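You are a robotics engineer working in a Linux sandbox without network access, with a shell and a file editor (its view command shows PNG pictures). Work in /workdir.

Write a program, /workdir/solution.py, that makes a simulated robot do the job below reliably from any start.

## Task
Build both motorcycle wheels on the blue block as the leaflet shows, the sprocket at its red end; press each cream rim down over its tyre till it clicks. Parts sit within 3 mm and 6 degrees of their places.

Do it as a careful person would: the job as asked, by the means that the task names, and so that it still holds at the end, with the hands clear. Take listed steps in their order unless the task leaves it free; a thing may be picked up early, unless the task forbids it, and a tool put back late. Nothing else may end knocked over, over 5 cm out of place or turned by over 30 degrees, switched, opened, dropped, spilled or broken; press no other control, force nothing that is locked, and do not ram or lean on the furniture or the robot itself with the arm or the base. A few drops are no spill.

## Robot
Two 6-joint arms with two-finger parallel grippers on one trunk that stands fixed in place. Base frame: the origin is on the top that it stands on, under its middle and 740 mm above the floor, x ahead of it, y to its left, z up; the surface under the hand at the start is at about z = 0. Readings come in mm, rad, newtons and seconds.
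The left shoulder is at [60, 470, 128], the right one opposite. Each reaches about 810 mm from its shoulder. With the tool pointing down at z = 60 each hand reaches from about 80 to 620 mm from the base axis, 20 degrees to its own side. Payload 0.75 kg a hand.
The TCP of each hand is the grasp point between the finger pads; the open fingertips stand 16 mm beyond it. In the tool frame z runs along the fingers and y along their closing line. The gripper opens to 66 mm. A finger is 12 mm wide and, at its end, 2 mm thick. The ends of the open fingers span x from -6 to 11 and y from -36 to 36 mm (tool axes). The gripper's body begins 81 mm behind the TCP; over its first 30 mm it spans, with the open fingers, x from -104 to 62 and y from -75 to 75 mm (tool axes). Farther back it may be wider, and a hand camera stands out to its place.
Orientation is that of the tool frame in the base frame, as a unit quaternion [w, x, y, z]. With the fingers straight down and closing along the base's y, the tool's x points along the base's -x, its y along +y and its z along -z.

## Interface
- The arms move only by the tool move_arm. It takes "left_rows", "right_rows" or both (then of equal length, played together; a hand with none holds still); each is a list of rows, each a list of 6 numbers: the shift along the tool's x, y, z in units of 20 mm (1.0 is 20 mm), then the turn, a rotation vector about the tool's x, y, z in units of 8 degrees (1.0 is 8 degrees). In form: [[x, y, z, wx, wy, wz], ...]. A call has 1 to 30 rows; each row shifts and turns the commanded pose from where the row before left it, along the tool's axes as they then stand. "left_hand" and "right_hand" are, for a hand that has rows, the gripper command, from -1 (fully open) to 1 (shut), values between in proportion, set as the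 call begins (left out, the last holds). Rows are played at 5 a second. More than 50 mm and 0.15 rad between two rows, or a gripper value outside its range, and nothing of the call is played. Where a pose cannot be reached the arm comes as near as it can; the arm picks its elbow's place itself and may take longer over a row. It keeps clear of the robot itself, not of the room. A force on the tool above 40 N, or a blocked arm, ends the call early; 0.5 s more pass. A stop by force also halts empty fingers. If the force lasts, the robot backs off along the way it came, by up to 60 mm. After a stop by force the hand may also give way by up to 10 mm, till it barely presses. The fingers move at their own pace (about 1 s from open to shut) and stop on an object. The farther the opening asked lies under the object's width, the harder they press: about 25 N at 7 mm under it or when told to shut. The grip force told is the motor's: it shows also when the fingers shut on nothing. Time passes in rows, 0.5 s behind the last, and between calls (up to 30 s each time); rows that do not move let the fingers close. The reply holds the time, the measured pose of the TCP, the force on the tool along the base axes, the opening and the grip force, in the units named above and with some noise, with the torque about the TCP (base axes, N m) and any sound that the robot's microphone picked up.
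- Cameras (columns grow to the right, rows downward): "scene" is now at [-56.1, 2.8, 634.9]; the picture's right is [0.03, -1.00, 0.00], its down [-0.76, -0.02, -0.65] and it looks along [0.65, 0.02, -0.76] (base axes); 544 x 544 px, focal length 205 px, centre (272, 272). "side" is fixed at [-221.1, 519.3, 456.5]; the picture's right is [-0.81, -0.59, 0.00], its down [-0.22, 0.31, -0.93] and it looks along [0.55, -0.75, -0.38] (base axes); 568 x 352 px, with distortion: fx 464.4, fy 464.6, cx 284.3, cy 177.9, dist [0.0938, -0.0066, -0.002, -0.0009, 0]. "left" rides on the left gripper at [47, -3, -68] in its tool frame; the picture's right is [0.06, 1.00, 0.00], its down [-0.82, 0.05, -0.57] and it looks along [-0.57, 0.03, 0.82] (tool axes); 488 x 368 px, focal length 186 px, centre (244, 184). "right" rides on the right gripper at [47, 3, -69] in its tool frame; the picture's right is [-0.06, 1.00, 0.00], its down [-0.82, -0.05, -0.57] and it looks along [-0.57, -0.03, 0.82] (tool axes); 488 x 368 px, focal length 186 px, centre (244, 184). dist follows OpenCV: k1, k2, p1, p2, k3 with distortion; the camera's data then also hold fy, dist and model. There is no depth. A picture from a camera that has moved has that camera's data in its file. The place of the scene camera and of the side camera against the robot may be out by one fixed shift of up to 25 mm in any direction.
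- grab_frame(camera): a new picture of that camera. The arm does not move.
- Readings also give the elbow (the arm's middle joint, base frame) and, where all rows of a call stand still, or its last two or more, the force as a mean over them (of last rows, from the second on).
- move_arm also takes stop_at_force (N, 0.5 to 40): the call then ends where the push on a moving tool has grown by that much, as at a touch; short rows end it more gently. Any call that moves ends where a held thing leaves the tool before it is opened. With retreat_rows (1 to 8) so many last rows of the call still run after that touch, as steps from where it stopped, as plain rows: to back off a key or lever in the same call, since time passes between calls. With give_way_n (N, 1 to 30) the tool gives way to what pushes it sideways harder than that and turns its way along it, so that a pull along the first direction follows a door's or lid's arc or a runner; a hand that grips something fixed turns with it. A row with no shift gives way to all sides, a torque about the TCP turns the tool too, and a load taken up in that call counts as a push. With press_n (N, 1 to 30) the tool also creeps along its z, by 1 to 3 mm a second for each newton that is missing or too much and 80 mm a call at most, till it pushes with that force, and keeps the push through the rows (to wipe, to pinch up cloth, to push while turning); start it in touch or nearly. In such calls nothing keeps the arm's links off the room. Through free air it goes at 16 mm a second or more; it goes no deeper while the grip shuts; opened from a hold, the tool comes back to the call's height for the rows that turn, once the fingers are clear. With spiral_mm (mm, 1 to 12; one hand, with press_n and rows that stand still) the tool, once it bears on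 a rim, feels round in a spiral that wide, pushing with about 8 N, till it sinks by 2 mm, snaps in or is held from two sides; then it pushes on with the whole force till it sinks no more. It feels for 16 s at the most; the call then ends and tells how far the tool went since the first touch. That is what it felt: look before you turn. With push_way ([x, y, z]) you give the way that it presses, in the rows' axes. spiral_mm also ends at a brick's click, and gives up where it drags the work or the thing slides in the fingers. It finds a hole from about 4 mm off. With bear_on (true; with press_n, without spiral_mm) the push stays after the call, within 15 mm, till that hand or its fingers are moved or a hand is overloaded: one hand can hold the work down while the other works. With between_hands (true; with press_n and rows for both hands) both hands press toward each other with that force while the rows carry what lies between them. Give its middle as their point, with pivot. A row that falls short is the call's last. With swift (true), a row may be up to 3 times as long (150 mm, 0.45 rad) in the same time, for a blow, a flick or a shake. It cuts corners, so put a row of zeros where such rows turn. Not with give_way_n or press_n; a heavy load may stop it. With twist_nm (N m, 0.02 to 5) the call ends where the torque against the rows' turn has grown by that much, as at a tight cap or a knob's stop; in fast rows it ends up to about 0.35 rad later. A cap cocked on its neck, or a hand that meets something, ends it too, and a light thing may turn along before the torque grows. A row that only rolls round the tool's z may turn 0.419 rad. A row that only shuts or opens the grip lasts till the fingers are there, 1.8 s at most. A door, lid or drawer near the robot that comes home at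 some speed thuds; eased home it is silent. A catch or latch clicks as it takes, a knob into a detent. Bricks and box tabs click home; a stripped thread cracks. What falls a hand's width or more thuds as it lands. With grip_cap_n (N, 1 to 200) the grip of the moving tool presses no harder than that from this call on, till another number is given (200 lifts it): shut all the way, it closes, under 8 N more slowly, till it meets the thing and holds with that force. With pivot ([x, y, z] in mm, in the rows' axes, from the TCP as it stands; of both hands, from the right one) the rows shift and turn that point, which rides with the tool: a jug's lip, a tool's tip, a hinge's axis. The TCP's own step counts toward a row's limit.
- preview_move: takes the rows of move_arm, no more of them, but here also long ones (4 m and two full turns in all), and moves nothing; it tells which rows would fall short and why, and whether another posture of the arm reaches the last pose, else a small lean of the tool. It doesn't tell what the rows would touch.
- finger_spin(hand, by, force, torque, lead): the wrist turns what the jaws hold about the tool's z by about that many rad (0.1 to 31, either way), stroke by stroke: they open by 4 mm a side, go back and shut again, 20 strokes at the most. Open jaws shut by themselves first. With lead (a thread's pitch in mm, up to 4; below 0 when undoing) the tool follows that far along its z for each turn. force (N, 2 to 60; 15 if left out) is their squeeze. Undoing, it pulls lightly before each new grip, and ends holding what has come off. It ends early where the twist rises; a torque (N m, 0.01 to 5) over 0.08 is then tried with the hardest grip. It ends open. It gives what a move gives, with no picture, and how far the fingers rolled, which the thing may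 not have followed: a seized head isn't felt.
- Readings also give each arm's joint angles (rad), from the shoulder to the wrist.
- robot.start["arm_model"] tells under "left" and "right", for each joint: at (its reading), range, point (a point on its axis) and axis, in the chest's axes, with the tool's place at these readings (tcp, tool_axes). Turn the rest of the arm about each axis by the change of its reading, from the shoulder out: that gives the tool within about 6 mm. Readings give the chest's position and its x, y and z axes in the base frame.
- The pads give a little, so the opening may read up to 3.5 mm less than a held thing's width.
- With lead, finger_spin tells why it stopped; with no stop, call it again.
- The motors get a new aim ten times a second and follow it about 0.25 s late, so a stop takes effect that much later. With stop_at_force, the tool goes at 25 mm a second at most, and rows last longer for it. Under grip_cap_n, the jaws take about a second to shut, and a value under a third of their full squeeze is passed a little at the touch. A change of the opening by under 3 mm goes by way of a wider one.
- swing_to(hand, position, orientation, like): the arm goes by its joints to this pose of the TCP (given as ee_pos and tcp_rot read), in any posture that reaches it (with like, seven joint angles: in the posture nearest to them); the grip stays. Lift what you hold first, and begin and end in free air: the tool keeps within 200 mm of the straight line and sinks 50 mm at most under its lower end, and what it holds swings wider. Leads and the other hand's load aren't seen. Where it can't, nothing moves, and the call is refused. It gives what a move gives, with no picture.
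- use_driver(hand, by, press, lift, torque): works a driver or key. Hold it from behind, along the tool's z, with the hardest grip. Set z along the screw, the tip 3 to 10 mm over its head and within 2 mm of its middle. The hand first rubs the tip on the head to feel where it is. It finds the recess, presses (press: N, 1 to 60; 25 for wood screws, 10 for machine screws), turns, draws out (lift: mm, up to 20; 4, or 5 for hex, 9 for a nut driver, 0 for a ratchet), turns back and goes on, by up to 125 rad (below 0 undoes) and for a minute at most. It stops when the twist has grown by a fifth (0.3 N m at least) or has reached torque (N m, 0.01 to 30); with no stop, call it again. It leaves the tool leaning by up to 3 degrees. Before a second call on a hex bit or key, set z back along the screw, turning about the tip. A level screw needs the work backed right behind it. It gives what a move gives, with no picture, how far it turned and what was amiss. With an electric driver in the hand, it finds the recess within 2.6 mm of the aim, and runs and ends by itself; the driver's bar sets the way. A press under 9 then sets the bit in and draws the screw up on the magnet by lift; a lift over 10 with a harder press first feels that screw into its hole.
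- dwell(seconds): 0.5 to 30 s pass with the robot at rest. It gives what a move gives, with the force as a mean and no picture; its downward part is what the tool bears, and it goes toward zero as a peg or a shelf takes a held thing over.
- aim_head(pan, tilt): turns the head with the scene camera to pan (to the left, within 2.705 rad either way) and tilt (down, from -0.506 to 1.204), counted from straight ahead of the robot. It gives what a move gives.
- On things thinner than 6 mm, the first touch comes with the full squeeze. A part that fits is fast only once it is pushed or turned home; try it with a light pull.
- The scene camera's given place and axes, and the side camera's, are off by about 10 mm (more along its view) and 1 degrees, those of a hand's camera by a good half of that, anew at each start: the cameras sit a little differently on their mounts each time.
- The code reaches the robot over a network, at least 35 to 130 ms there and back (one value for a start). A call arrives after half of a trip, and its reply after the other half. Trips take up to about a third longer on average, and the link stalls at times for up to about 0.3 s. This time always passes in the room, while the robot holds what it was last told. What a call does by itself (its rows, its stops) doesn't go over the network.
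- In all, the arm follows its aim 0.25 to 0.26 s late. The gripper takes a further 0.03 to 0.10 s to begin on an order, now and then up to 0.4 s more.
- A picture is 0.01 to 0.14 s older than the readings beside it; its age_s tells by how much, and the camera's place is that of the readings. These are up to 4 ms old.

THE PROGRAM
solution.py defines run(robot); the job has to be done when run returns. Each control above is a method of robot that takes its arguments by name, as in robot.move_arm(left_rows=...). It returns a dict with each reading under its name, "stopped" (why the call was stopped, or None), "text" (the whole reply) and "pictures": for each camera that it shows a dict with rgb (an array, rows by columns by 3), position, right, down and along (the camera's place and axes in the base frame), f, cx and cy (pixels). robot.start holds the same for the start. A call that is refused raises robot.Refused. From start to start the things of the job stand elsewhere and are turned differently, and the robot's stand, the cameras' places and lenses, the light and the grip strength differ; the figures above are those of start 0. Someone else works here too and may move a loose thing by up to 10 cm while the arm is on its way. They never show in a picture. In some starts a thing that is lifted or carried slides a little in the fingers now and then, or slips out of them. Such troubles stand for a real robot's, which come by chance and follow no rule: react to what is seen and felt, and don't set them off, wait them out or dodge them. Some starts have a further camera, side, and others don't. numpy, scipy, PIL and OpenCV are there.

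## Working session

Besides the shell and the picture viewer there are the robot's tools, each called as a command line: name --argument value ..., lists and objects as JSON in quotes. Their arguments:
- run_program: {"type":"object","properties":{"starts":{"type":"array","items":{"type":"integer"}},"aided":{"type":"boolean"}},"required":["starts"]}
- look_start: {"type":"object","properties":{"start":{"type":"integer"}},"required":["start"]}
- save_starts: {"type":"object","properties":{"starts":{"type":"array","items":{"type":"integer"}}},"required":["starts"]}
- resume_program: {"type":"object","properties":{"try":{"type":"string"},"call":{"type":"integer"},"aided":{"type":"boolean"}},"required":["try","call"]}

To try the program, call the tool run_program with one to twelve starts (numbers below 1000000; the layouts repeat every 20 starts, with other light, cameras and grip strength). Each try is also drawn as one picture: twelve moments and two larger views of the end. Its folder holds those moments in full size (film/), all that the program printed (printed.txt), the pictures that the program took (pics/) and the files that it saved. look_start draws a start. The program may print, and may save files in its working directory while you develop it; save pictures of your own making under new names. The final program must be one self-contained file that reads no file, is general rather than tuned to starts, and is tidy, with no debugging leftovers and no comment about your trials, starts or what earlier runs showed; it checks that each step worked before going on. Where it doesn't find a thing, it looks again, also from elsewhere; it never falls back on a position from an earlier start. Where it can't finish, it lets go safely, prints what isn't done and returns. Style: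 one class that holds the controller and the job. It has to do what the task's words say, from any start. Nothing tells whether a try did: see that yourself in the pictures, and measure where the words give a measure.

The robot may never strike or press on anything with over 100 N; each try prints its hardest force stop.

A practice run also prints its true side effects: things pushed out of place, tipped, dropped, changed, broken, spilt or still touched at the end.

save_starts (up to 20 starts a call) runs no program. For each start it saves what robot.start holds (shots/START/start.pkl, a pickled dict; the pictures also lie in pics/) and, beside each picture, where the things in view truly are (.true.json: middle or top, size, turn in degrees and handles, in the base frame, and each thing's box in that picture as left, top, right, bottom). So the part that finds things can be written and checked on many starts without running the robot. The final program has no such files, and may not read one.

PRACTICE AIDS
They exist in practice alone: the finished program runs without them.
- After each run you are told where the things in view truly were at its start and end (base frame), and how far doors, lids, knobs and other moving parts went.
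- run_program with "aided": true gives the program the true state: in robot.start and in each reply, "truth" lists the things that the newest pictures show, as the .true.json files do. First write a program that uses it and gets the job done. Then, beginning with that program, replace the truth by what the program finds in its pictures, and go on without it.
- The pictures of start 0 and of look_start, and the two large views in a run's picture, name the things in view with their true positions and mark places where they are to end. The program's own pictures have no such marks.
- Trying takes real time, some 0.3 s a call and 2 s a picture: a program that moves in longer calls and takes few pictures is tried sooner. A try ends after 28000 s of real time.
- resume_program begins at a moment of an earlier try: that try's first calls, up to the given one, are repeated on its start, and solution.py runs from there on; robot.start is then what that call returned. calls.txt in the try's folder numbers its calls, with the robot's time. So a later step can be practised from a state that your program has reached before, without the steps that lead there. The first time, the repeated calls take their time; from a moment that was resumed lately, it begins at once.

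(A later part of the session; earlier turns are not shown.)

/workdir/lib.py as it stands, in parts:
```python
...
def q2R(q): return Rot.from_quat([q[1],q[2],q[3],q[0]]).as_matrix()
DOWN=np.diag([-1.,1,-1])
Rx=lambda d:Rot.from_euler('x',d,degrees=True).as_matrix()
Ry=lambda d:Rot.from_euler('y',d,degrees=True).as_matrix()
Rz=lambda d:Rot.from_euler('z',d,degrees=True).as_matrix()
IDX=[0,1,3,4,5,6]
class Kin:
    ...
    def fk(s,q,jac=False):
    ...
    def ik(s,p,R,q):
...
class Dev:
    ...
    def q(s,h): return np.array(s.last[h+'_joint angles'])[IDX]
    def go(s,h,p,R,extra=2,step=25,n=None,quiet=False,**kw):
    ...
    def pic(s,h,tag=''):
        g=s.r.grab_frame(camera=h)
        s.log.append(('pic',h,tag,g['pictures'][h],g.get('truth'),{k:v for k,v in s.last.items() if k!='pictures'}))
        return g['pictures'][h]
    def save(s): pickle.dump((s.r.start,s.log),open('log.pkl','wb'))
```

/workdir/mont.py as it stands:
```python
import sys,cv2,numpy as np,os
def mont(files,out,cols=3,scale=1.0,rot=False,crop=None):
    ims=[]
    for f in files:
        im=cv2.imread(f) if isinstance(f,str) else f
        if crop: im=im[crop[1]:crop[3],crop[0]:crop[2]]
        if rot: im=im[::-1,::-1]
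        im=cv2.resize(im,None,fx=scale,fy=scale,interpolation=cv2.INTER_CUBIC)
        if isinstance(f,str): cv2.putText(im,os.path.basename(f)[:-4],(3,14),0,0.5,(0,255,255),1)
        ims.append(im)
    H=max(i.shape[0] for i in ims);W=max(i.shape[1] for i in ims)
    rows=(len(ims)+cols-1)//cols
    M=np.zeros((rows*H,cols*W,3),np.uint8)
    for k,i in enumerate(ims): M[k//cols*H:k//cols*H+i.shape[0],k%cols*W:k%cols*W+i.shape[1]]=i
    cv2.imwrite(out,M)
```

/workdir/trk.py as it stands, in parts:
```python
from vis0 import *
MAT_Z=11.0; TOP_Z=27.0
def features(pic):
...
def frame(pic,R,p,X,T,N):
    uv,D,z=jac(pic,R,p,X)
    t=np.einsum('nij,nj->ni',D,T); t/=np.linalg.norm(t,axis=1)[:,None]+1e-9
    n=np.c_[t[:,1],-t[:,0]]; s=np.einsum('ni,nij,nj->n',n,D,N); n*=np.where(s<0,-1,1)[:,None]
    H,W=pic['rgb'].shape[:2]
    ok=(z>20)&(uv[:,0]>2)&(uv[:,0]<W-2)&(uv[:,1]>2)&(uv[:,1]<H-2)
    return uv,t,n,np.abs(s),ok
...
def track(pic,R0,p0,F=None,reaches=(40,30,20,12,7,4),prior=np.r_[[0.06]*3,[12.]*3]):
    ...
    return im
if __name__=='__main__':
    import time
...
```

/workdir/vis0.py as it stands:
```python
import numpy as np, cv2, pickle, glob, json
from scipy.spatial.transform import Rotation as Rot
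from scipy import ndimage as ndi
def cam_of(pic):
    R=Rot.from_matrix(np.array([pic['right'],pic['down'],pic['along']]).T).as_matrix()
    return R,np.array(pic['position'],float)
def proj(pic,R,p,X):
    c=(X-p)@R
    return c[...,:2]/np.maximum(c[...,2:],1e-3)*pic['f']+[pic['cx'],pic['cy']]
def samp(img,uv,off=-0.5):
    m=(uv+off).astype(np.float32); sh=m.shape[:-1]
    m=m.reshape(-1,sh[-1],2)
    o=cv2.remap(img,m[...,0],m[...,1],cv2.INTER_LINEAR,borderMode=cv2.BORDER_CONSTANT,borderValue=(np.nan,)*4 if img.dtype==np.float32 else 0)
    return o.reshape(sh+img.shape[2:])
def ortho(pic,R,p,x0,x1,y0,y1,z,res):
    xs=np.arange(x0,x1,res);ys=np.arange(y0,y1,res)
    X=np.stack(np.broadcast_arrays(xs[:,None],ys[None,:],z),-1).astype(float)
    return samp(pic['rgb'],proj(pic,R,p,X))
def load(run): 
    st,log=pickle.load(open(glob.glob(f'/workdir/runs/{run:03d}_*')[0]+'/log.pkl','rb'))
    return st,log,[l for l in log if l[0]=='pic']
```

```bash
cd /workdir
cat > solution.py <<'EOF'
import sys; sys.path.insert(0,'/workdir')
from lib import *
def run(robot):
    d=Dev(robot); rng=np.random.default_rng(1)
    c=[t['centre'] for t in robot.start['truth'] if t['name']=='wheel block'][0]
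    def shot(h,p,R,tag):
        if d.go(h,p,R,extra=3,quiet=True): d.pic(h,tag)
    for h,sg,o in (('right',-1,'left'),('left',1,'right')):
        d.go(o,[250,-sg*330,250],DOWN,quiet=True)
        d.go(h,[c[0]-50,c[1]+sg*80,200],DOWN,quiet=True)
        for i in range(16):
            p=np.array([c[0]-60,c[1]+sg*80,140])+rng.uniform(-1,1,3)*[80,110,35]
            shot(h,p,Rz(rng.uniform(-70,70))@Ry(rng.uniform(-10,20))@Rx(rng.uniform(-10,10))@DOWN,'rand')
        p=np.array([c[0],c[1]+sg*44,105.])
        for dp in ((0,0,30),(20,0,0),(-20,0,0),(0,20,0),(0,-20,0)):
            d.go(h,p+dp,DOWN,quiet=True); shot(h,p,DOWN,'dir')
        for Q in (Rz(10),Rz(-10),Rx(8),Rx(-8),Ry(8),Ry(-8)):
            d.go(h,p,Q@DOWN,quiet=True); shot(h,p,DOWN,'dir')
        for g in (0.8,0.4,0,-0.4,-1):
            d.go(h,p,DOWN,extra=6,quiet=True,**{h+'_hand':g}); d.pic(h,'grip')
        d.go(h,[c[0]-50,c[1]+sg*80,200],DOWN,quiet=True)
    d.save()
EOF
```

```text
(no output)
```

run_program --starts '[3]' --aided true

```text
start 3: the program ran to its end; ended at 192 s after 156 calls; force stops 0; side effects: none; picture: runs/005_start3/film.png
truly, at the start (base frame, mm): brake drum middle [203.0, 38.0, 23.0], turned -90.0 degrees; chain sprocket middle [203.0, -30.0, 23.0], turned -90.0 degrees; grey wheel core middle [389.0, -122.0, 16.0], turned 65.0 degrees; treaded tyre middle [359.0, -248.0, 11.0], turned 86.0 degrees; grey wheel core middle [241.0, 259.0, 5.0], turned -84.0 degrees; treaded tyre middle [109.0, -109.0, 6.0], turned -128.0 degrees; cream wheel rim middle [153.0, 113.0, 17.0], turned -64.0 degrees; cream wheel rim middle [222.0, -94.0, 17.0], turned -77.0 degrees; wheel block middle [305.0, 0.0, 34.0], turned -90.0 degrees; wheel project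 board middle [275.0, 0.0, 12.0], turned -90.0 degrees; wheel leaflet middle [555.0, 45.0, 133.0], turned -88.0 degrees
truly, at the end (base frame, mm): brake drum middle [203.0, 38.0, 23.0], turned -90.0 degrees; chain sprocket middle [203.0, -30.0, 23.0], turned -90.0 degrees; grey wheel core middle [389.0, -122.0, 16.0], turned 65.0 degrees; treaded tyre middle [359.0, -248.0, 11.0], turned 86.0 degrees; grey wheel core middle [241.0, 259.0, 5.0], turned -84.0 degrees; treaded tyre middle [109.0, -109.0, 6.0], turned -128.0 degrees; cream wheel rim middle [153.0, 113.0, 17.0], turned -64.0 degrees; cream wheel rim middle [222.0, -94.0, 17.0], turned -77.0 degrees; wheel block middle [305.0, 0.0, 34.0], turned -90.0 degrees; wheel project board middle [275.0, 0.0, 12.0], turned -90.0 degrees; wheel leaflet middle [555.0, 45.0, 133.0], turned -88.0 degrees; red tape gun middle [319.0, -556.0, 29.0], turned 10.0 degrees
```

```bash
cd /workdir; cat > ana1.py <<'EOF'
from trk import *
from lib import *
from scipy.optimize import least_squares
import sys
np.set_printoptions(suppress=True,linewidth=170)
st,log,P=load(int(sys.argv[1]))
c=[t['centre'] for t in st['truth'] if t['name']=='wheel block'][0]; O=np.array([c[0]-30,c[1],0])
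ALL={}
for h in ('right','left'):
    K=Kin(st,h); D=[]
    for l in P:
        if l[1]!=h: continue
        pic=l[3];R0,p0=cam_of(pic);R,p,i=track(pic,R0,p0-O)
        r=l[5];q=np.array(r[h+'_joint angles'])[IDX];T=q2R(r[h+'_tcp_rot']);t=np.array(r[h+'_ee_pos'])
        fp,fR=K.fk(q)
        D.append(dict(tag=l[2],R0=R0,p0=p0,R=R,p=p+O,q=q,i=i,pic=pic,r=r,T=T,t=t,fke=np.linalg.norm(fp-t)))
    ALL[h]=D
    print(h,'fk err',max(d['fke'] for d in D),'min grid',min(d['i']['ng'] for d in D))
    def res(v,mode):
        out=[]
        for d in D:
            fp,fR,J=K.fk(d['q'],True); dq=v[:6].copy()
            if mode:
                dq[1]+=v[12]*J[2,1]/500; dq[2]+=v[13]*J[2,2]/500; dq[4]+=v[14]*J[2,4]/500
            gp,gR=K.fk(d['q']+dq); Q=gR@fR.T
            p=gp+Q@(d['p0']-fp)+gR@v[6:9]; R=Q@d['R0']@Rot.from_rotvec(v[9:12]).as_matrix()
            out.append(np.r_[d['p']-p,np.degrees(Rot.from_matrix(d['R']@R.T).as_rotvec())*3])
        return np.r_[np.ravel(out),v*np.r_[[10]*6,[.1]*3,[30]*3,[10]*3]]
    for mode in (0,1):
        r=least_squares(res,np.zeros(15),args=(mode,),loss='soft_l1'); E=r.fun[:-15].reshape(-1,6)/[1,1,1,3,3,3]
        print('dq',np.degrees(r.x[:6]).round(2),'mount',r.x[6:9].round(1),np.degrees(r.x[9:12]).round(2),'grav',np.degrees(r.x[12:]).round(2),'rms',E.std(0).round(2))
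    print(np.array([e for d,e in zip(D,E) if d['tag']!='grip'])[10:].round(1))
pickle.dump((O,ALL),open('ana1.pkl','wb'))
EOF
python3 ana1.py 5
```

```text
right fk err 0.868087073743234 min grid 336
dq [ 0.14 -0.3   0.57  0.43 -0.99 -0.85] mount [ 3.1  5.  -1. ] [-0.63 -0.38 -0.37] grav [0. 0. 0.] rms [0.5  0.52 0.58 0.06 0.04 0.02]
dq [ 0.14 -0.92  0.83  0.47 -0.92 -0.8 ] mount [ 2.9  5.  -0.5] [-0.67 -0.36 -0.41] grav [-0.61  0.46  0.6 ] rms [0.41 0.58 0.29 0.08 0.05 0.02]
[[-1.   1.2  0.1 -0.1  0.  -0. ]
 [-0.8  1.2 -0.1 -0.2 -0.1  0. ]
 [ 0.4 -0.5  0.7  0.  -0.  -0. ]
 [-0.1 -0.7  0.3  0.2 -0.1  0. ]
 [ 0.1  0.2  0.6  0.   0.1 -0. ]
 [ 0.1  0.   0.5  0.1  0.1 -0. ]
 [ 0.2 -0.4 -0.1  0.  -0.  -0. ]
 [-0.1 -0.4 -0.2  0.  -0.1  0. ]
 [ 0.  -0.5 -0.   0.  -0.   0. ]
 [ 0.2 -0.3 -0.2  0.  -0.  -0. ]
 [ 0.1 -0.3 -0.1  0.  -0.  -0. ]
 [ 0.  -0.2 -0.3  0.  -0.  -0. ]
 [ 0.2  0.  -0.   0.  -0.   0. ]
 [ 0.  -0.2  0.1  0.  -0.  -0. ]
 [-0.1 -0.3 -0.1  0.1 -0.  -0. ]
 [ 0.  -0.4 -0.2  0.  -0.1 -0. ]
 [-0.1 -0.5 -0.2  0.  -0.1  0. ]]
left fk err 0.8594636962754114 min grid 369
dq [-1.07 -0.8   0.85  2.84 -0.63  1.97] mount [ 1.8  1.1 -8.3] [-0.25 -0.14 -0.49] grav [0. 0. 0.] rms [0.53 0.63 0.53 0.14 0.08 0.03]
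dq [-1.07 -1.42  0.92  2.84 -0.63  2.01] mount [ 1.7  1.  -8. ] [-0.25 -0.15 -0.45] grav [-0.59  0.07  0.62] rms [0.55 0.68 0.25 0.17 0.07 0.03]
[[-0.2  0.1 -0.2 -0.   0.   0. ]
 [ 0.3 -0.5  0.1  0.   0.  -0. ]
 [-0.9 -3.4  0.9  0.9 -0.3 -0. ]
 [ 0.3 -0.2 -0.2  0.   0.  -0.1]
 [ 0.1  0.3  0.3 -0.1  0.   0. ]
 [ 0.1  1.  -0.2 -0.1 -0.   0. ]
 [-0.1 -0.2 -0.1 -0.1 -0.   0. ]
 [-0.1  0.1 -0.1 -0.  -0.   0. ]
 [-0.2  0.1 -0.  -0.  -0.   0. ]
 [-0.1  0.  -0.2 -0.  -0.   0. ]
 [-0.2  0.  -0.2 -0.  -0.   0. ]
 [-0.2  0.1 -0.4 -0.1 -0.   0. ]
 [-0.3  0.2 -0.2 -0.1 -0.   0. ]
 [-0.1  0.1 -0.3 -0.  -0.   0. ]
 [-0.1 -0.1 -0.1 -0.  -0.   0. ]
 [ 0.1  0.  -0.  -0.  -0.1  0. ]
 [-0.2  0.1  0.  -0.1 -0.   0. ]]
```

```bash
cd /workdir
cat > geo.py <<'EOF'
from trk import *
from mont import mont
O,ALL=pickle.load(open('ana1.pkl','rb'))
V=[d for h in ALL for d in ALL[h] if d['tag']=='rand' or d is ALL[h][16]]
def mosaic(x0,x1,y0,y1,z,res,V=V):
    S=[]
    for d in V:
        pic=d['pic']; im=pic['rgb'].astype(np.float32)
        m=cv2.dilate(((im.max(2)<45)).astype(np.uint8),np.ones((5,5)))
        n,lab=cv2.connectedComponents(m); im[(lab==lab[-30,30])|(lab==lab[-30,-30])|(lab==lab[270,10])&(m>0)]=np.nan
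        S.append(ortho(dict(pic,rgb=im),d['R'],d['p']-O,x0,x1,y0,y1,z,res))
    return np.nan_to_num(np.nanmedian(S,0)).astype(np.uint8)[...,::-1].copy()
def ticks(o,x0,x1,y0,y1,res,step=10):
    for x in range(int(np.ceil(x0/step))*step,int(x1),step):
        v=int(round((x-x0)/res));cv2.line(o,(0,v),(10,v),(0,255,255),1);cv2.putText(o,str(x),(11,v+4),0,0.35,(0,255,255))
    for y in range(int(np.ceil(y0/step))*step,int(y1),step):
        u=int(round((y-y0)/res));cv2.line(o,(u,0),(u,10),(0,255,255),1);cv2.putText(o,str(y),(u-10,20),0,0.35,(0,255,255))
    return o
if __name__=='__main__':
    import warnings; warnings.simplefilter('ignore')
    a=ticks(mosaic(-130,130,-225,225,18,0.3),-130,130,-225,225,0.3,20)
    cv2.imwrite('v/a.png',a)
    # block edges: fit planes
    from scipy.optimize import least_squares
    obs=[]
    for d in V:
        pic=d['pic'];R,p=d['R'],d['p']-O;F=features(pic)
        for name,X,T,N in (('stripe_in',np.c_[np.arange(0,60,2.),np.full(30,-79),np.full(30,27)],[1.,0,0],[0,1.,0]),('stripe_out',np.c_[np.arange(0,60,2.),np.full(30,-86),np.full(30,27)],[1.,0,0],[0,-1.,0])):
            uv,t,n,s,ok=frame(pic,R,p,X,np.tile(T,(30,1)),np.tile(N,(30,1)))
            k=np.arange(-4,4.1,0.25); pr=samp(F['rgb'],uv[:,None]+k[None,:,None]*n[:,None]); r=pr[...,0]-pr[...,2]
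            g=-ndi.gaussian_filter1d(r,3,axis=1,order=1); 
            for i in np.where(ok&(np.nan_to_num(g).max(1)>4)&(pr.max(2).min(1)>50))[0]:
                obs.append((name,pic,R,p,X[i],n[i],uv[i]+k[g[i].argmax()]*n[i]))
    for name in ('stripe_in','stripe_out'):
        o=[x for x in obs if x[0]==name]
        r=least_squares(lambda v:np.array([(proj(x[1],x[2],x[3],np.array([x[4][0],v[0],v[1]]))-x[6])@x[5] for x in o]),[o[0][4][1],27],loss='cauchy',f_scale=0.5);print(name,r.x,len(o),np.median(abs(r.fun)))
    # pins
    for y in (-44,44):
        o=[]
        for d in V:
            pic=d['pic'];R,p=d['R'],d['p']-O
            u=proj(pic,R,p,np.array([30,y,56.5]))
            if not(15<u[0]<470 and 15<u[1]<350): continue
            o.append(cv2.getRectSubPix(pic['rgb'][...,::-1].copy(),(40,40),tuple(u-0.5)))
            o[-1]=cv2.resize(o[-1],None,fx=5,fy=5,interpolation=cv2.INTER_CUBIC)
            th=np.linspace(0,6.28,16)
            for z in (27,56):
              for w in (proj(pic,R,p,np.c_[30+2*np.cos(th),y+2*np.sin(th),np.full(16,z)])-u+20)*5-0.5: cv2.circle(o[-1],(int(w[0]*16),int(w[1]*16)),6,(0,255,255),-1,cv2.LINE_AA,4)
            if o[-1].mean()<45: o.pop()
        mont(o[:16],f'v/p{y}.png',8)
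    mont(['v/p-44.png','v/p44.png'],'v/b.png',1)
EOF
python3 geo.py
```

```text
stripe_in [-78.90523123  29.25378893] 646 0.07906143081145134
stripe_out [-85.00883472  29.37577179] 455 0.060067285201253456
```

View /workdir/v/a.png

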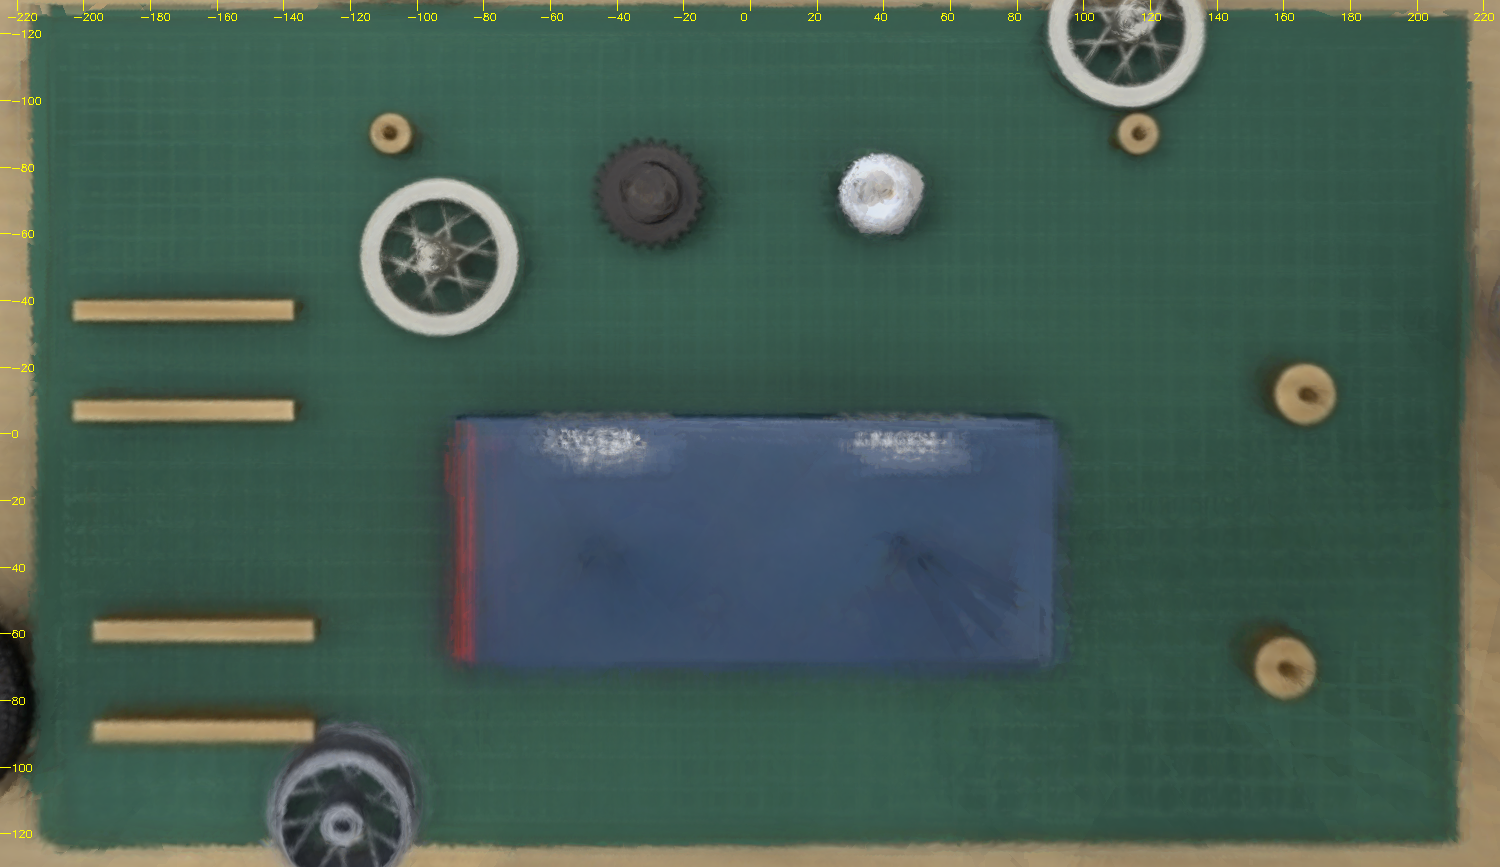

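View /workdir/v/b.png

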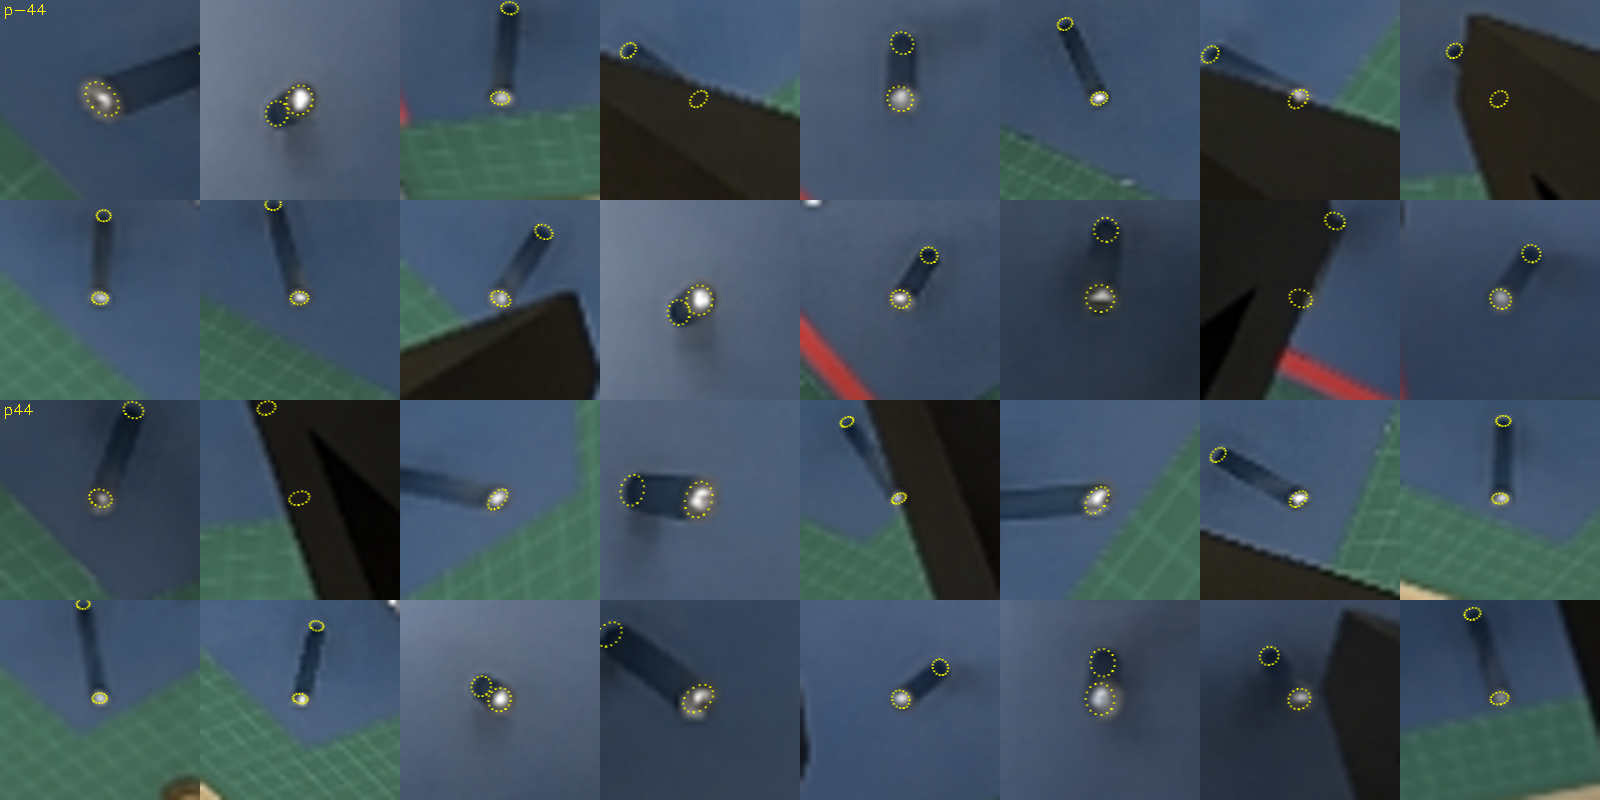

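```bash
cd /workdir
sed -i 's/TOP_Z=27.0/TOP_Z=29.2/' trk.py
cat > solution.py <<'EOF'
import sys; sys.path.insert(0,'/workdir')
from lib import *
def run(robot):
    d=Dev(robot)
    def shot(h,p,R,tag):
        if d.go(h,p,R,extra=3,quiet=True): d.pic(h,tag)
    for h,sg,o,L in (('right',-1,'left',(('tyre',198,-109),('spr',203,20),('drum',203,88))),('left',1,'right',(('rim',269,253),('core',187,237)))):
        d.go(o,[250,-sg*330,250],DOWN,quiet=True)
        d.go(h,[250,sg*100+50,200],DOWN,quiet=True)
        for name,x,y in L:
            for yaw,tilt,off,z in ((0,20,20,75),(0,0,5,75),(0,-30,-20,85),(60,-20,0,80),(-60,-20,0,80),(-90*sg,0,20,75),(0,0,-70,80)):
                R=Rz(yaw)@Ry(tilt)@DOWN
                shot(h,np.array([x,y,z])+Rz(yaw)@[off,0,0],R,name)
        d.go(h,[250,sg*100+50,200],DOWN,quiet=True)
    d.save()
EOF
```

```text
(no output)
```

run_program --starts '[6]' --aided true

```text
start 6: the program ran to its end; ended at 122 s after 70 calls; force stops 0; side effects: none; picture: runs/006_start6/film.png
truly, at the start (base frame, mm): brake drum middle [203.0, 88.0, 23.0], turned -90.0 degrees; chain sprocket middle [203.0, 20.0, 23.0], turned -90.0 degrees; grey wheel core middle [322.0, 302.0, 5.0], turned -170.0 degrees; treaded tyre middle [308.0, -206.0, 6.0], turned -162.0 degrees; grey wheel core middle [187.0, 237.0, 16.0], turned -46.0 degrees; treaded tyre middle [198.0, -109.0, 17.0], turned -101.0 degrees; cream wheel rim middle [269.0, 253.0, 17.0], turned 106.0 degrees; cream wheel rim middle [167.0, 146.0, 19.0], turned 163.0 degrees; red tape gun middle [319.0, -506.0, 29.0], turned 10.0 degrees; address label middle [310.0, -690.0, 75.0], turned -90.0 degrees; label feeder middle [336.0, -690.0, 38.0],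 turned -90.0 degrees; brown carton left top flap middle [165.0, -695.0, 9.0], turned to 0.0 degrees (shut 90.0, open 0.0); brown carton front top flap middle [169.0, -730.0, 2.0], turned to 0.0 degrees (shut 90.0, open 0.0); wheel block middle [305.0, 50.0, 34.0], turned -90.0 degrees; wheel project board middle [275.0, 50.0, 12.0], turned -90.0 degrees; wheel leaflet middle [556.0, 122.0, 133.0], turned -87.0 degrees
truly, at the end (base frame, mm): brake drum middle [203.0, 88.0, 23.0], turned -90.0 degrees; chain sprocket middle [203.0, 20.0, 23.0], turned -90.0 degrees; grey wheel core middle [322.0, 302.0, 5.0], turned -170.0 degrees; treaded tyre middle [308.0, -206.0, 6.0], turned -162.0 degrees; grey wheel core middle [187.0, 237.0, 16.0], turned -46.0 degrees; treaded tyre middle [198.0, -109.0, 17.0], turned -101.0 degrees; cream wheel rim middle [269.0, 253.0, 17.0], turned 106.0 degrees; cream wheel rim middle [167.0, 146.0, 19.0], turned 163.0 degrees; wheel block middle [305.0, 50.0, 34.0], turned -90.0 degrees; wheel project board middle [275.0, 50.0, 12.0], turned -90.0 degrees; red tape gun middle [319.0, -506.0, 29.0], turned 10.0 degrees; wheel leaflet middle [556.0, 122.0, 133.0], turned -87.0 degrees; address label middle [310.0, -690.0, 75.0], turned -90.0 degrees; label feeder middle [336.0, -690.0, 38.0], turned -90.0 degrees
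truly, parts that move: brown carton left top flap turns from 90 (shut) to 0 (open) degrees: 0 at the start, 0 to 0 on the way, 0 at the end; brown carton front top flap turns from 90 (shut) to 0 (open) degrees: 0 at the start, 0 to 0 on the way, 0 at the end
UNREACHABLE [223.  88.  75.]
UNREACHABLE [203.  88.  80.]
UNREACHABLE [203. 108.  75.]
```

```bash
cd /workdir; cat > geo2.py <<'EOF'
from trk import *
from mont import mont
from scipy.optimize import minimize
st,log,P=load(6); O=np.array([275,50,0])
C=dict(tyre=(198,-109,11),spr=(203,20,18),drum=(203,88,18),rim=(269,253,11),core=(187,237,11))
th=np.linspace(0,2*np.pi,90,endpoint=False); U=np.c_[np.cos(th),np.sin(th),0*th]; Tn=np.c_[-np.sin(th),np.cos(th),0*th]
out=[];VV={}
for name,c in C.items():
    V=[];c=np.array(c,float)-O
    for l in P:
        if l[2]!=name: continue
        pic=l[3];R0,p0=cam_of(pic);R,p,i=track(pic,R0,p0-O)
        if i['ng']<60: print('skip',name,i['ng']); continue
        g=np.log(cv2.GaussianBlur(pic['rgb'].astype(np.float32),(0,0),0.5)+15)
        V.append((pic,R,p,np.dstack([cv2.Sobel(g,-1,1,0)[...,1],cv2.Sobel(g,-1,0,1)[...,1]])/8))
    def E(c,rs,zs):
        X=c+rs[None,:,None,None]*U+zs[:,None,None,None]*np.array([0,0,1.]); e=0
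        for pic,R,p,G in V:
            uv=proj(pic,R,p,X); t=proj(pic,R,p,X+Tn*0.1)-uv; t/=np.linalg.norm(t,axis=-1,keepdims=True)+1e-9
            g=np.nan_to_num(samp(G,uv)); e=e+np.sqrt(np.maximum(np.abs(g[...,0]*t[...,1]-g[...,1]*t[...,0])-0.5*np.abs((g*t).sum(-1)),0)).mean(-1)
        return e/len(V)
    r=minimize(lambda v:-(E(c+[*v,0],np.arange(2,32,.3),np.arange(0,15,.7))**6).sum()*1e3,[0,0],method='Nelder-Mead',options=dict(initial_simplex=[[0,0],[.7,0],[0,.7]],xatol=.03,fatol=1e-3))
    c=c+[*r.x,0]; rs=np.arange(0.5,33,.1);zs=np.arange(16,-1,-.1)
    e=E(c,rs,zs); pk=np.argwhere((e==ndi.maximum_filter(e,9))&(e>0.5*e.max()))
    print(name,c.round(2),[(round(float(rs[j]),1),round(float(zs[i]),1),round(float(e[i,j]),2)) for i,j in pk])
    VV[name]=(c,[v[:3] for v in V])
    ims=[]
    for pic,R,p,G in V:
        u=proj(pic,R,p,c+[0,0,6]); w=int(1.25*{'tyre':62,'spr':30,'drum':30}.get(name,47)*186/((c-p)@R[:,2]))
        ims.append(cv2.resize(cv2.getRectSubPix(pic['rgb'][...,::-1].copy(),(w,w),tuple(u-0.5)),(250,250),interpolation=cv2.INTER_CUBIC))
    out+=ims+[ims[0]*0]*(7-len(ims))
mont([(255*(o/255.)**0.7).astype(np.uint8) for o in out],'v/a.png',7)
pickle.dump(VV,open('geo2.pkl','wb'))
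EOF
python3 geo2.py
```

```text
Traceback (most recent call last):
  File "/workdir/geo2.py", line 24, in <module>
    e=E(c,rs,zs); pk=np.argwhere((e==ndi.maximum_filter(e,9))&(e>0.5*e.max()))
  File "/workdir/geo2.py", line 20, in E
    g=np.nan_to_num(samp(G,uv)); e=e+np.sqrt(np.maximum(np.abs(g[...,0]*t[...,1]-g[...,1]*t[...,0])-0.5*np.abs((g*t).sum(-1)),0)).mean(-1)
                    ~~~~^^^^^^
  File "/workdir/vis0.py", line 13, in samp
    o=cv2.remap(img,m[...,0],m[...,1],cv2.INTER_LINEAR,borderMode=cv2.BORDER_CONSTANT,borderValue=(np.nan,)*4 if img.dtype==np.float32 else 0)
cv2.error: OpenCV(4.12.0) /io/opencv/modules/imgproc/src/imgwarp.cpp:1713: error: (-215:Assertion failed) dst.cols < SHRT_MAX && dst.rows < SHRT_MAX && src.cols < SHRT_MAX && src.rows < SHRT_MAX in function 'remap'
```

View /workdir/v/a.png

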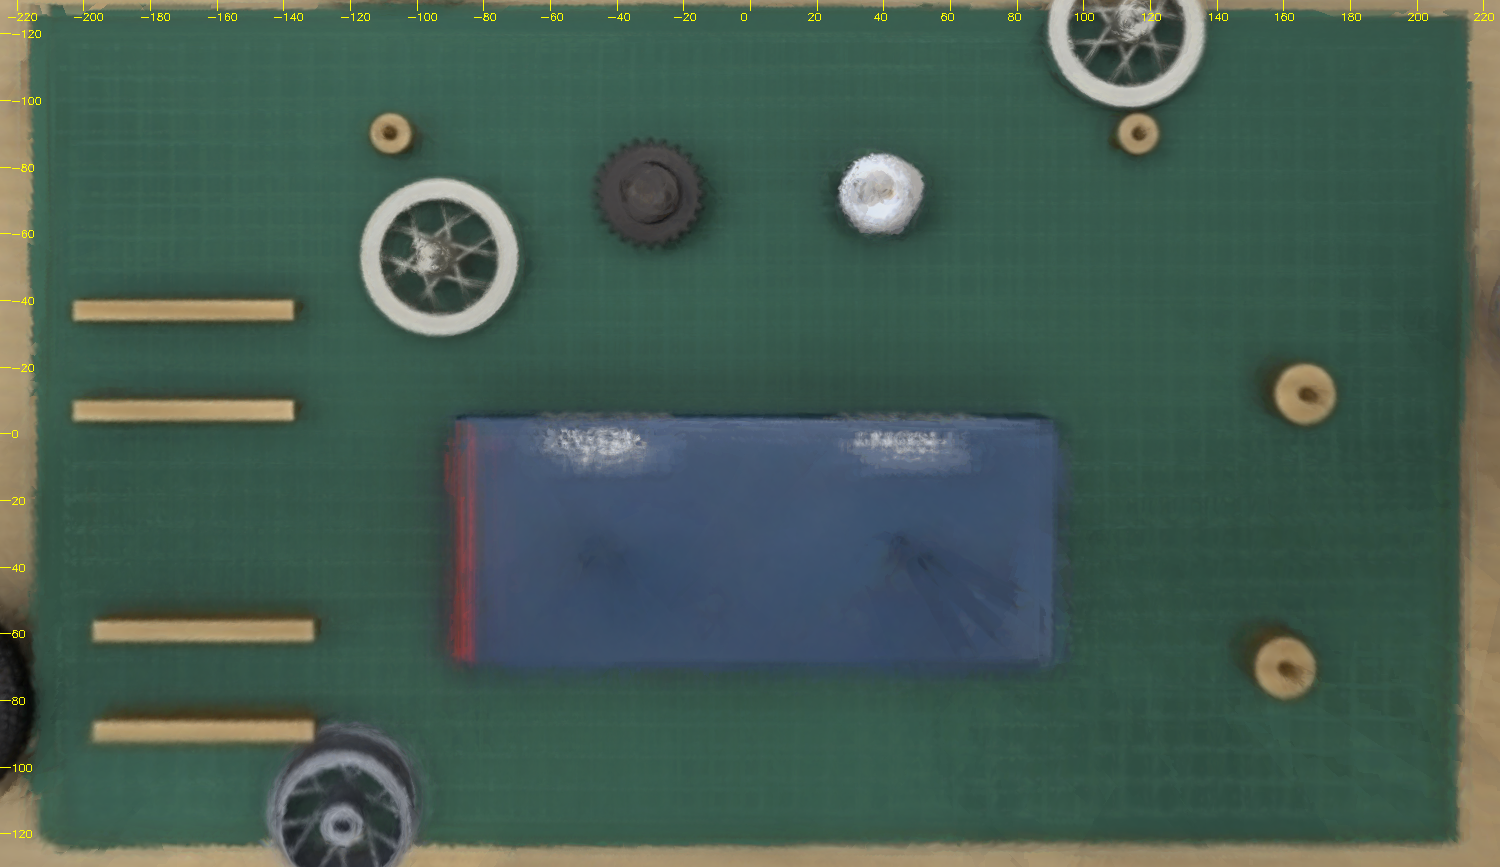

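```bash
cd /workdir; sed -i 's/e=E(c,rs,zs); pk/e=np.vstack([E(c,rs,z) for z in np.array_split(zs,4)]); pk/' geo2.py; rm v/a.png; python3 geo2.py
```

```text
tyre [ -77.14 -159.15   11.  ] [(24.3, 16.0, 0.28), (22.7, 14.5, 0.25), (21.3, 12.2, 0.46), (28.0, 12.2, 0.33), (25.3, 11.9, 0.27), (23.6, 9.7, 0.34), (31.0, 7.3, 0.43), (19.7, 7.0, 0.3), (26.2, 7.0, 0.29), (24.3, 6.4, 0.27), (25.7, 5.2, 0.27), (27.9, 4.7, 0.26), (23.9, 4.0, 0.24), (27.4, 3.4, 0.27), (24.8, 3.2, 0.23), (26.0, 1.7, 0.23), (30.0, 1.3, 0.3), (21.3, 1.1, 0.45), (31.4, -0.2, 0.28), (32.2, -0.5, 0.28)]
spr [-72.1  -29.94  18.  ] [(1.4, 10.0, 0.4), (2.8, 8.5, 0.46), (9.8, 8.0, 0.3), (1.5, 6.5, 0.47), (9.9, 1.6, 0.26)]
drum [-71.89  38.42  18.  ] [(4.0, 16.0, 0.15), (1.8, 14.1, 0.15), (0.5, 11.5, 0.19), (3.4, 8.9, 0.26), (12.3, 6.9, 0.29), (1.3, 5.7, 0.29), (2.4, 5.5, 0.2), (7.9, 2.0, 0.15), (8.8, 1.3, 0.17), (12.1, 1.0, 0.18), (13.9, 0.3, 0.15), (10.6, -0.2, 0.18), (6.6, -0.7, 0.17), (11.4, -0.8, 0.19), (13.6, -0.9, 0.15)]
rim [ -5.76 203.65  11.  ] [(2.1, 13.3, 0.57), (6.5, 13.2, 0.48), (1.3, 6.7, 0.31), (24.1, 5.0, 0.5), (17.4, 4.9, 0.53)]
core [-88.08 187.6   11.  ] [(2.1, 15.2, 0.29), (2.1, 10.1, 0.56), (6.5, 10.0, 0.48), (17.5, 9.9, 0.5), (21.2, 9.3, 0.31), (4.2, 6.9, 0.3), (20.1, 6.2, 0.34), (2.0, 4.7, 0.31), (23.9, 1.9, 0.32), (19.0, -0.9, 0.29)]
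```

View /workdir/v/a.png

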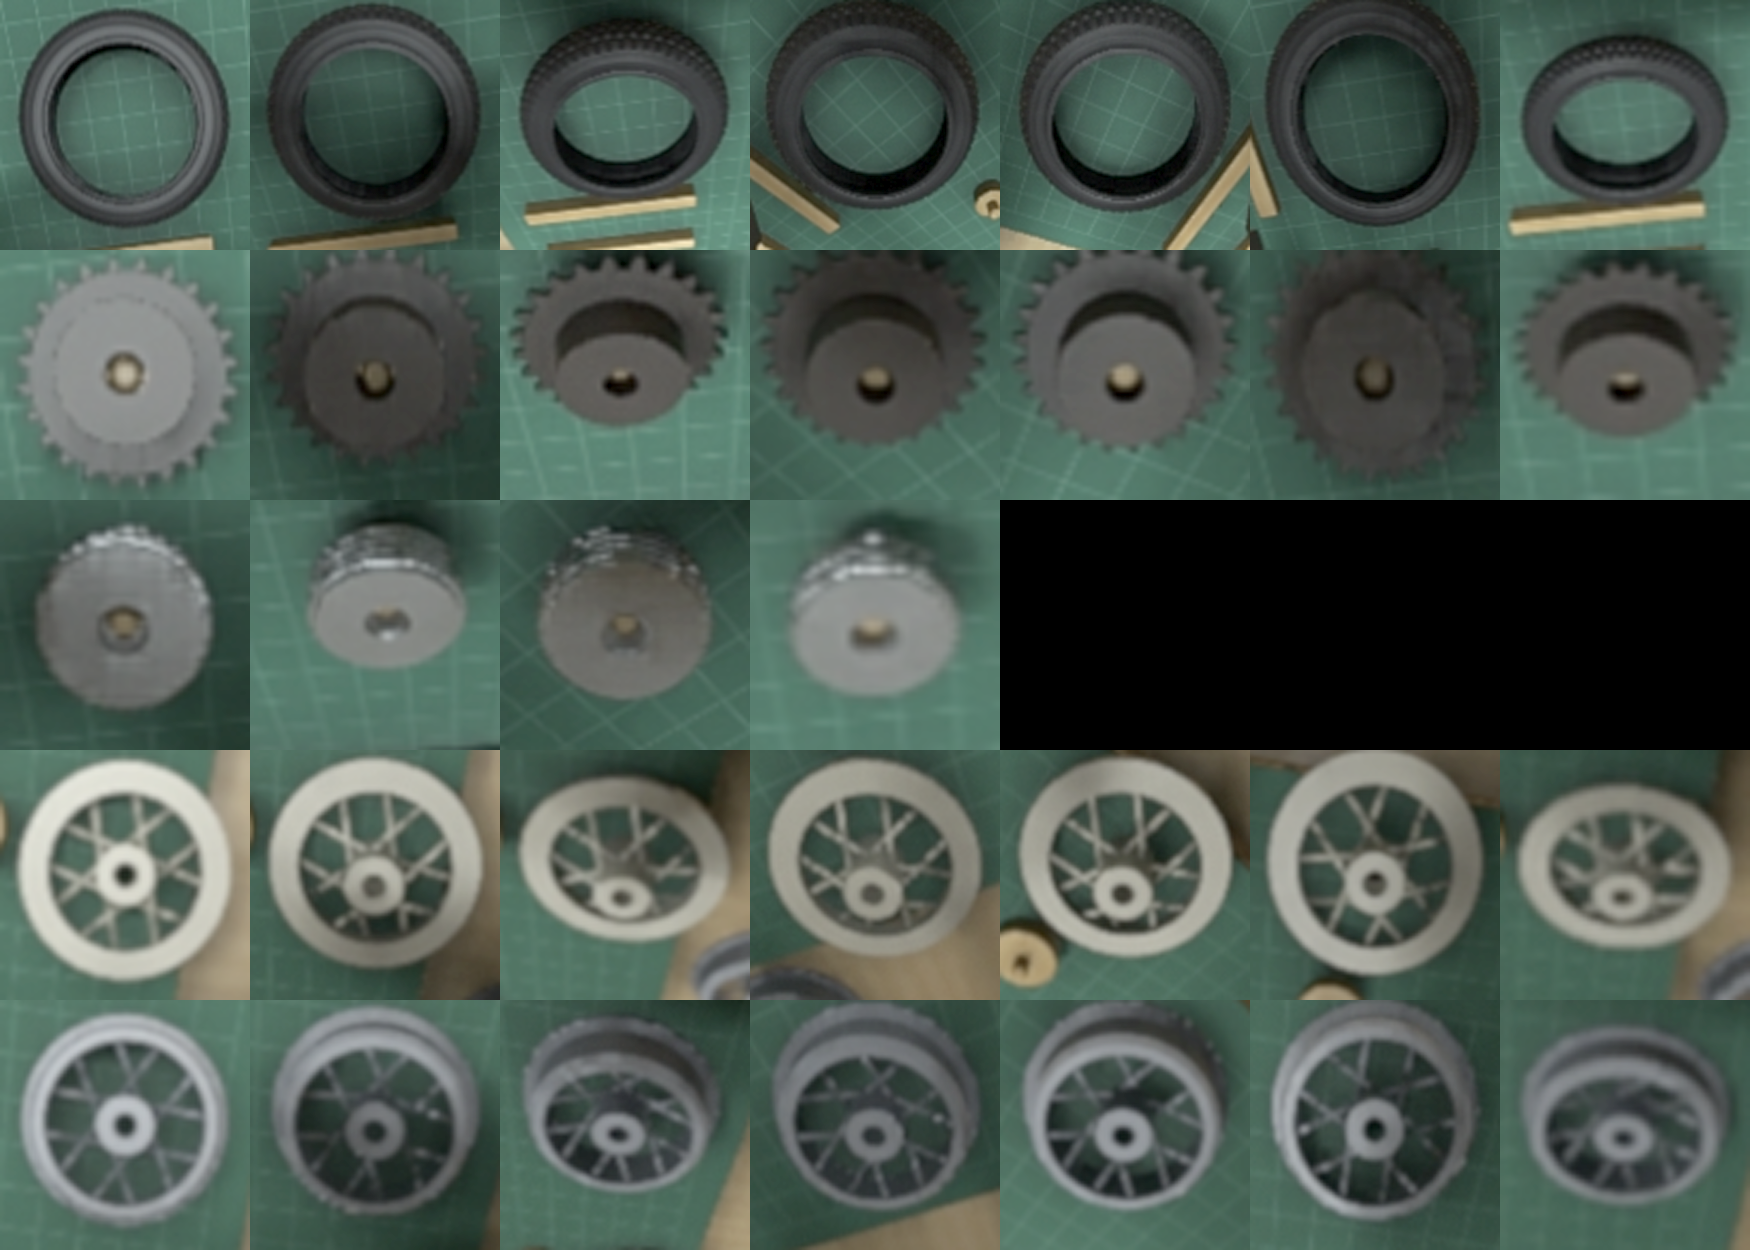

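```bash
cd /workdir
cat > solution.py <<'EOF'
import sys; sys.path.insert(0,'/workdir')
from lib import *
import time
def run(robot):
    d=Dev(robot); rng=np.random.default_rng(0); data=[]; t0=time.time()
    for h,sg,o in (('right',-1,'left'),('left',1,'right')):
        K=d.kin[h]
        d.go(o,[250,-sg*330,250],DOWN,quiet=True)
        for p in ([250,sg*180,130],[330,sg*0,130]):
            d.go(h,p,DOWN,quiet=True)
            q0,_=K.ik(np.array(p,float),DOWN,d.q(h))
            amp=np.array([12,45,22,12,14,14])*1e-3
            seq=list(np.r_[np.linspace(0,1,11),np.linspace(1,-1,21)[1:],np.linspace(-1,1,9)[1:]][:,None]*amp)+[rng.uniform(-1,1,6)*amp for _ in range(20)]
            for i,s in enumerate(seq):
                pp,R=K.fk(q0+s); r=d.go(h,pp,R,extra=0 if i%2 or i<39 else 2,n=1,quiet=True)
                data.append((h,p,q0+s,{k:v for k,v in r.items() if k not in('truth','pictures','text')}))
    print(time.time()-t0)
    pickle.dump((robot.start,data),open('log.pkl','wb'))
EOF
```

```text
(no output)
```

run_program --starts '[0,1]'

```text
start 0: the program ran to its end; ended at 217 s after 242 calls; force stops 0; side effects: none; picture: runs/007_start0/film.png
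truly, at the start (base frame, mm): brake drum middle [253.0, -12.0, 23.0], turned -90.0 degrees; chain sprocket middle [253.0, -80.0, 23.0], turned -90.0 degrees; grey wheel core middle [338.0, 199.0, 5.0], turned 2.0 degrees; treaded tyre middle [348.0, -277.0, 15.0], turned 43.0 degrees; grey wheel core middle [372.0, 94.0, 20.0], turned -32.0 degrees; treaded tyre middle [206.0, -258.0, 16.0], turned 23.0 degrees; cream wheel rim middle [199.0, -120.0, 17.0], turned 5.0 degrees; cream wheel rim middle [267.0, -159.0, 17.0], turned 99.0 degrees; wheel block middle [355.0, -50.0, 34.0], turned -90.0 degrees; wheel project board middle [325.0, -50.0, 12.0], turned -90.0 degrees; wheel leaflet middle [592.0, -75.0, 133.0], turned -88.0 degrees
truly, at the end (base frame, mm): brake drum middle [253.0, -12.0, 23.0], turned -90.0 degrees; chain sprocket middle [253.0, -80.0, 23.0], turned -90.0 degrees; grey wheel core middle [338.0, 199.0, 5.0], turned 2.0 degrees; treaded tyre middle [348.0, -277.0, 15.0], turned 43.0 degrees; grey wheel core middle [372.0, 94.0, 20.0], turned -32.0 degrees; treaded tyre middle [206.0, -258.0, 16.0], turned 23.0 degrees; cream wheel rim middle [199.0, -120.0, 17.0], turned 5.0 degrees; cream wheel rim middle [267.0, -159.0, 17.0], turned 99.0 degrees; wheel block middle [355.0, -50.0, 34.0], turned -90.0 degrees; wheel project board middle [325.0, -50.0, 12.0], turned -90.0 degrees; wheel leaflet middle [592.0, -75.0, 133.0], turned -88.0 degrees; red tape gun middle [369.0, -606.0, 29.0], turned 10.0 degrees
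202.60629272460938

start 1: the program ran to its end; ended at 220 s after 242 calls; force stops 0; side effects: none; picture: runs/007_start1/film.png
truly, at the start (base frame, mm): brake drum middle [253.0, 38.0, 23.0], turned -90.0 degrees; chain sprocket middle [253.0, -30.0, 23.0], turned -90.0 degrees; grey wheel core middle [431.0, 249.0, 5.0], turned 18.0 degrees; treaded tyre middle [416.0, -157.0, 24.0], turned -131.0 degrees; grey wheel core middle [269.0, 188.0, 16.0], turned -143.0 degrees; treaded tyre middle [270.0, -202.0, 21.0], turned 17.0 degrees; cream wheel rim middle [180.0, 187.0, 12.0], turned 48.0 degrees; cream wheel rim middle [163.0, -148.0, 6.0], turned -143.0 degrees; wheel block middle [355.0, 0.0, 34.0], turned -90.0 degrees; wheel project board middle [325.0, 0.0, 12.0], turned -90.0 degrees; wheel leaflet middle [596.0, -22.0, 133.0], turned -92.0 degrees
truly, at the end (base frame, mm): brake drum middle [253.0, 38.0, 23.0], turned -90.0 degrees; chain sprocket middle [253.0, -30.0, 23.0], turned -90.0 degrees; grey wheel core middle [431.0, 249.0, 5.0], turned 18.0 degrees; treaded tyre middle [416.0, -157.0, 24.0], turned -131.0 degrees; grey wheel core middle [269.0, 188.0, 16.0], turned -143.0 degrees; treaded tyre middle [270.0, -202.0, 21.0], turned 17.0 degrees; cream wheel rim middle [180.0, 187.0, 12.0], turned 48.0 degrees; cream wheel rim middle [163.0, -148.0, 6.0], turned -143.0 degrees; wheel block middle [355.0, 0.0, 34.0], turned -90.0 degrees; wheel project board middle [325.0, 0.0, 12.0], turned -90.0 degrees; wheel leaflet middle [596.0, -22.0, 133.0], turned -92.0 degrees; red tape gun middle [369.0, -556.0, 29.0], turned 10.0 degrees
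204.39953327178955
```

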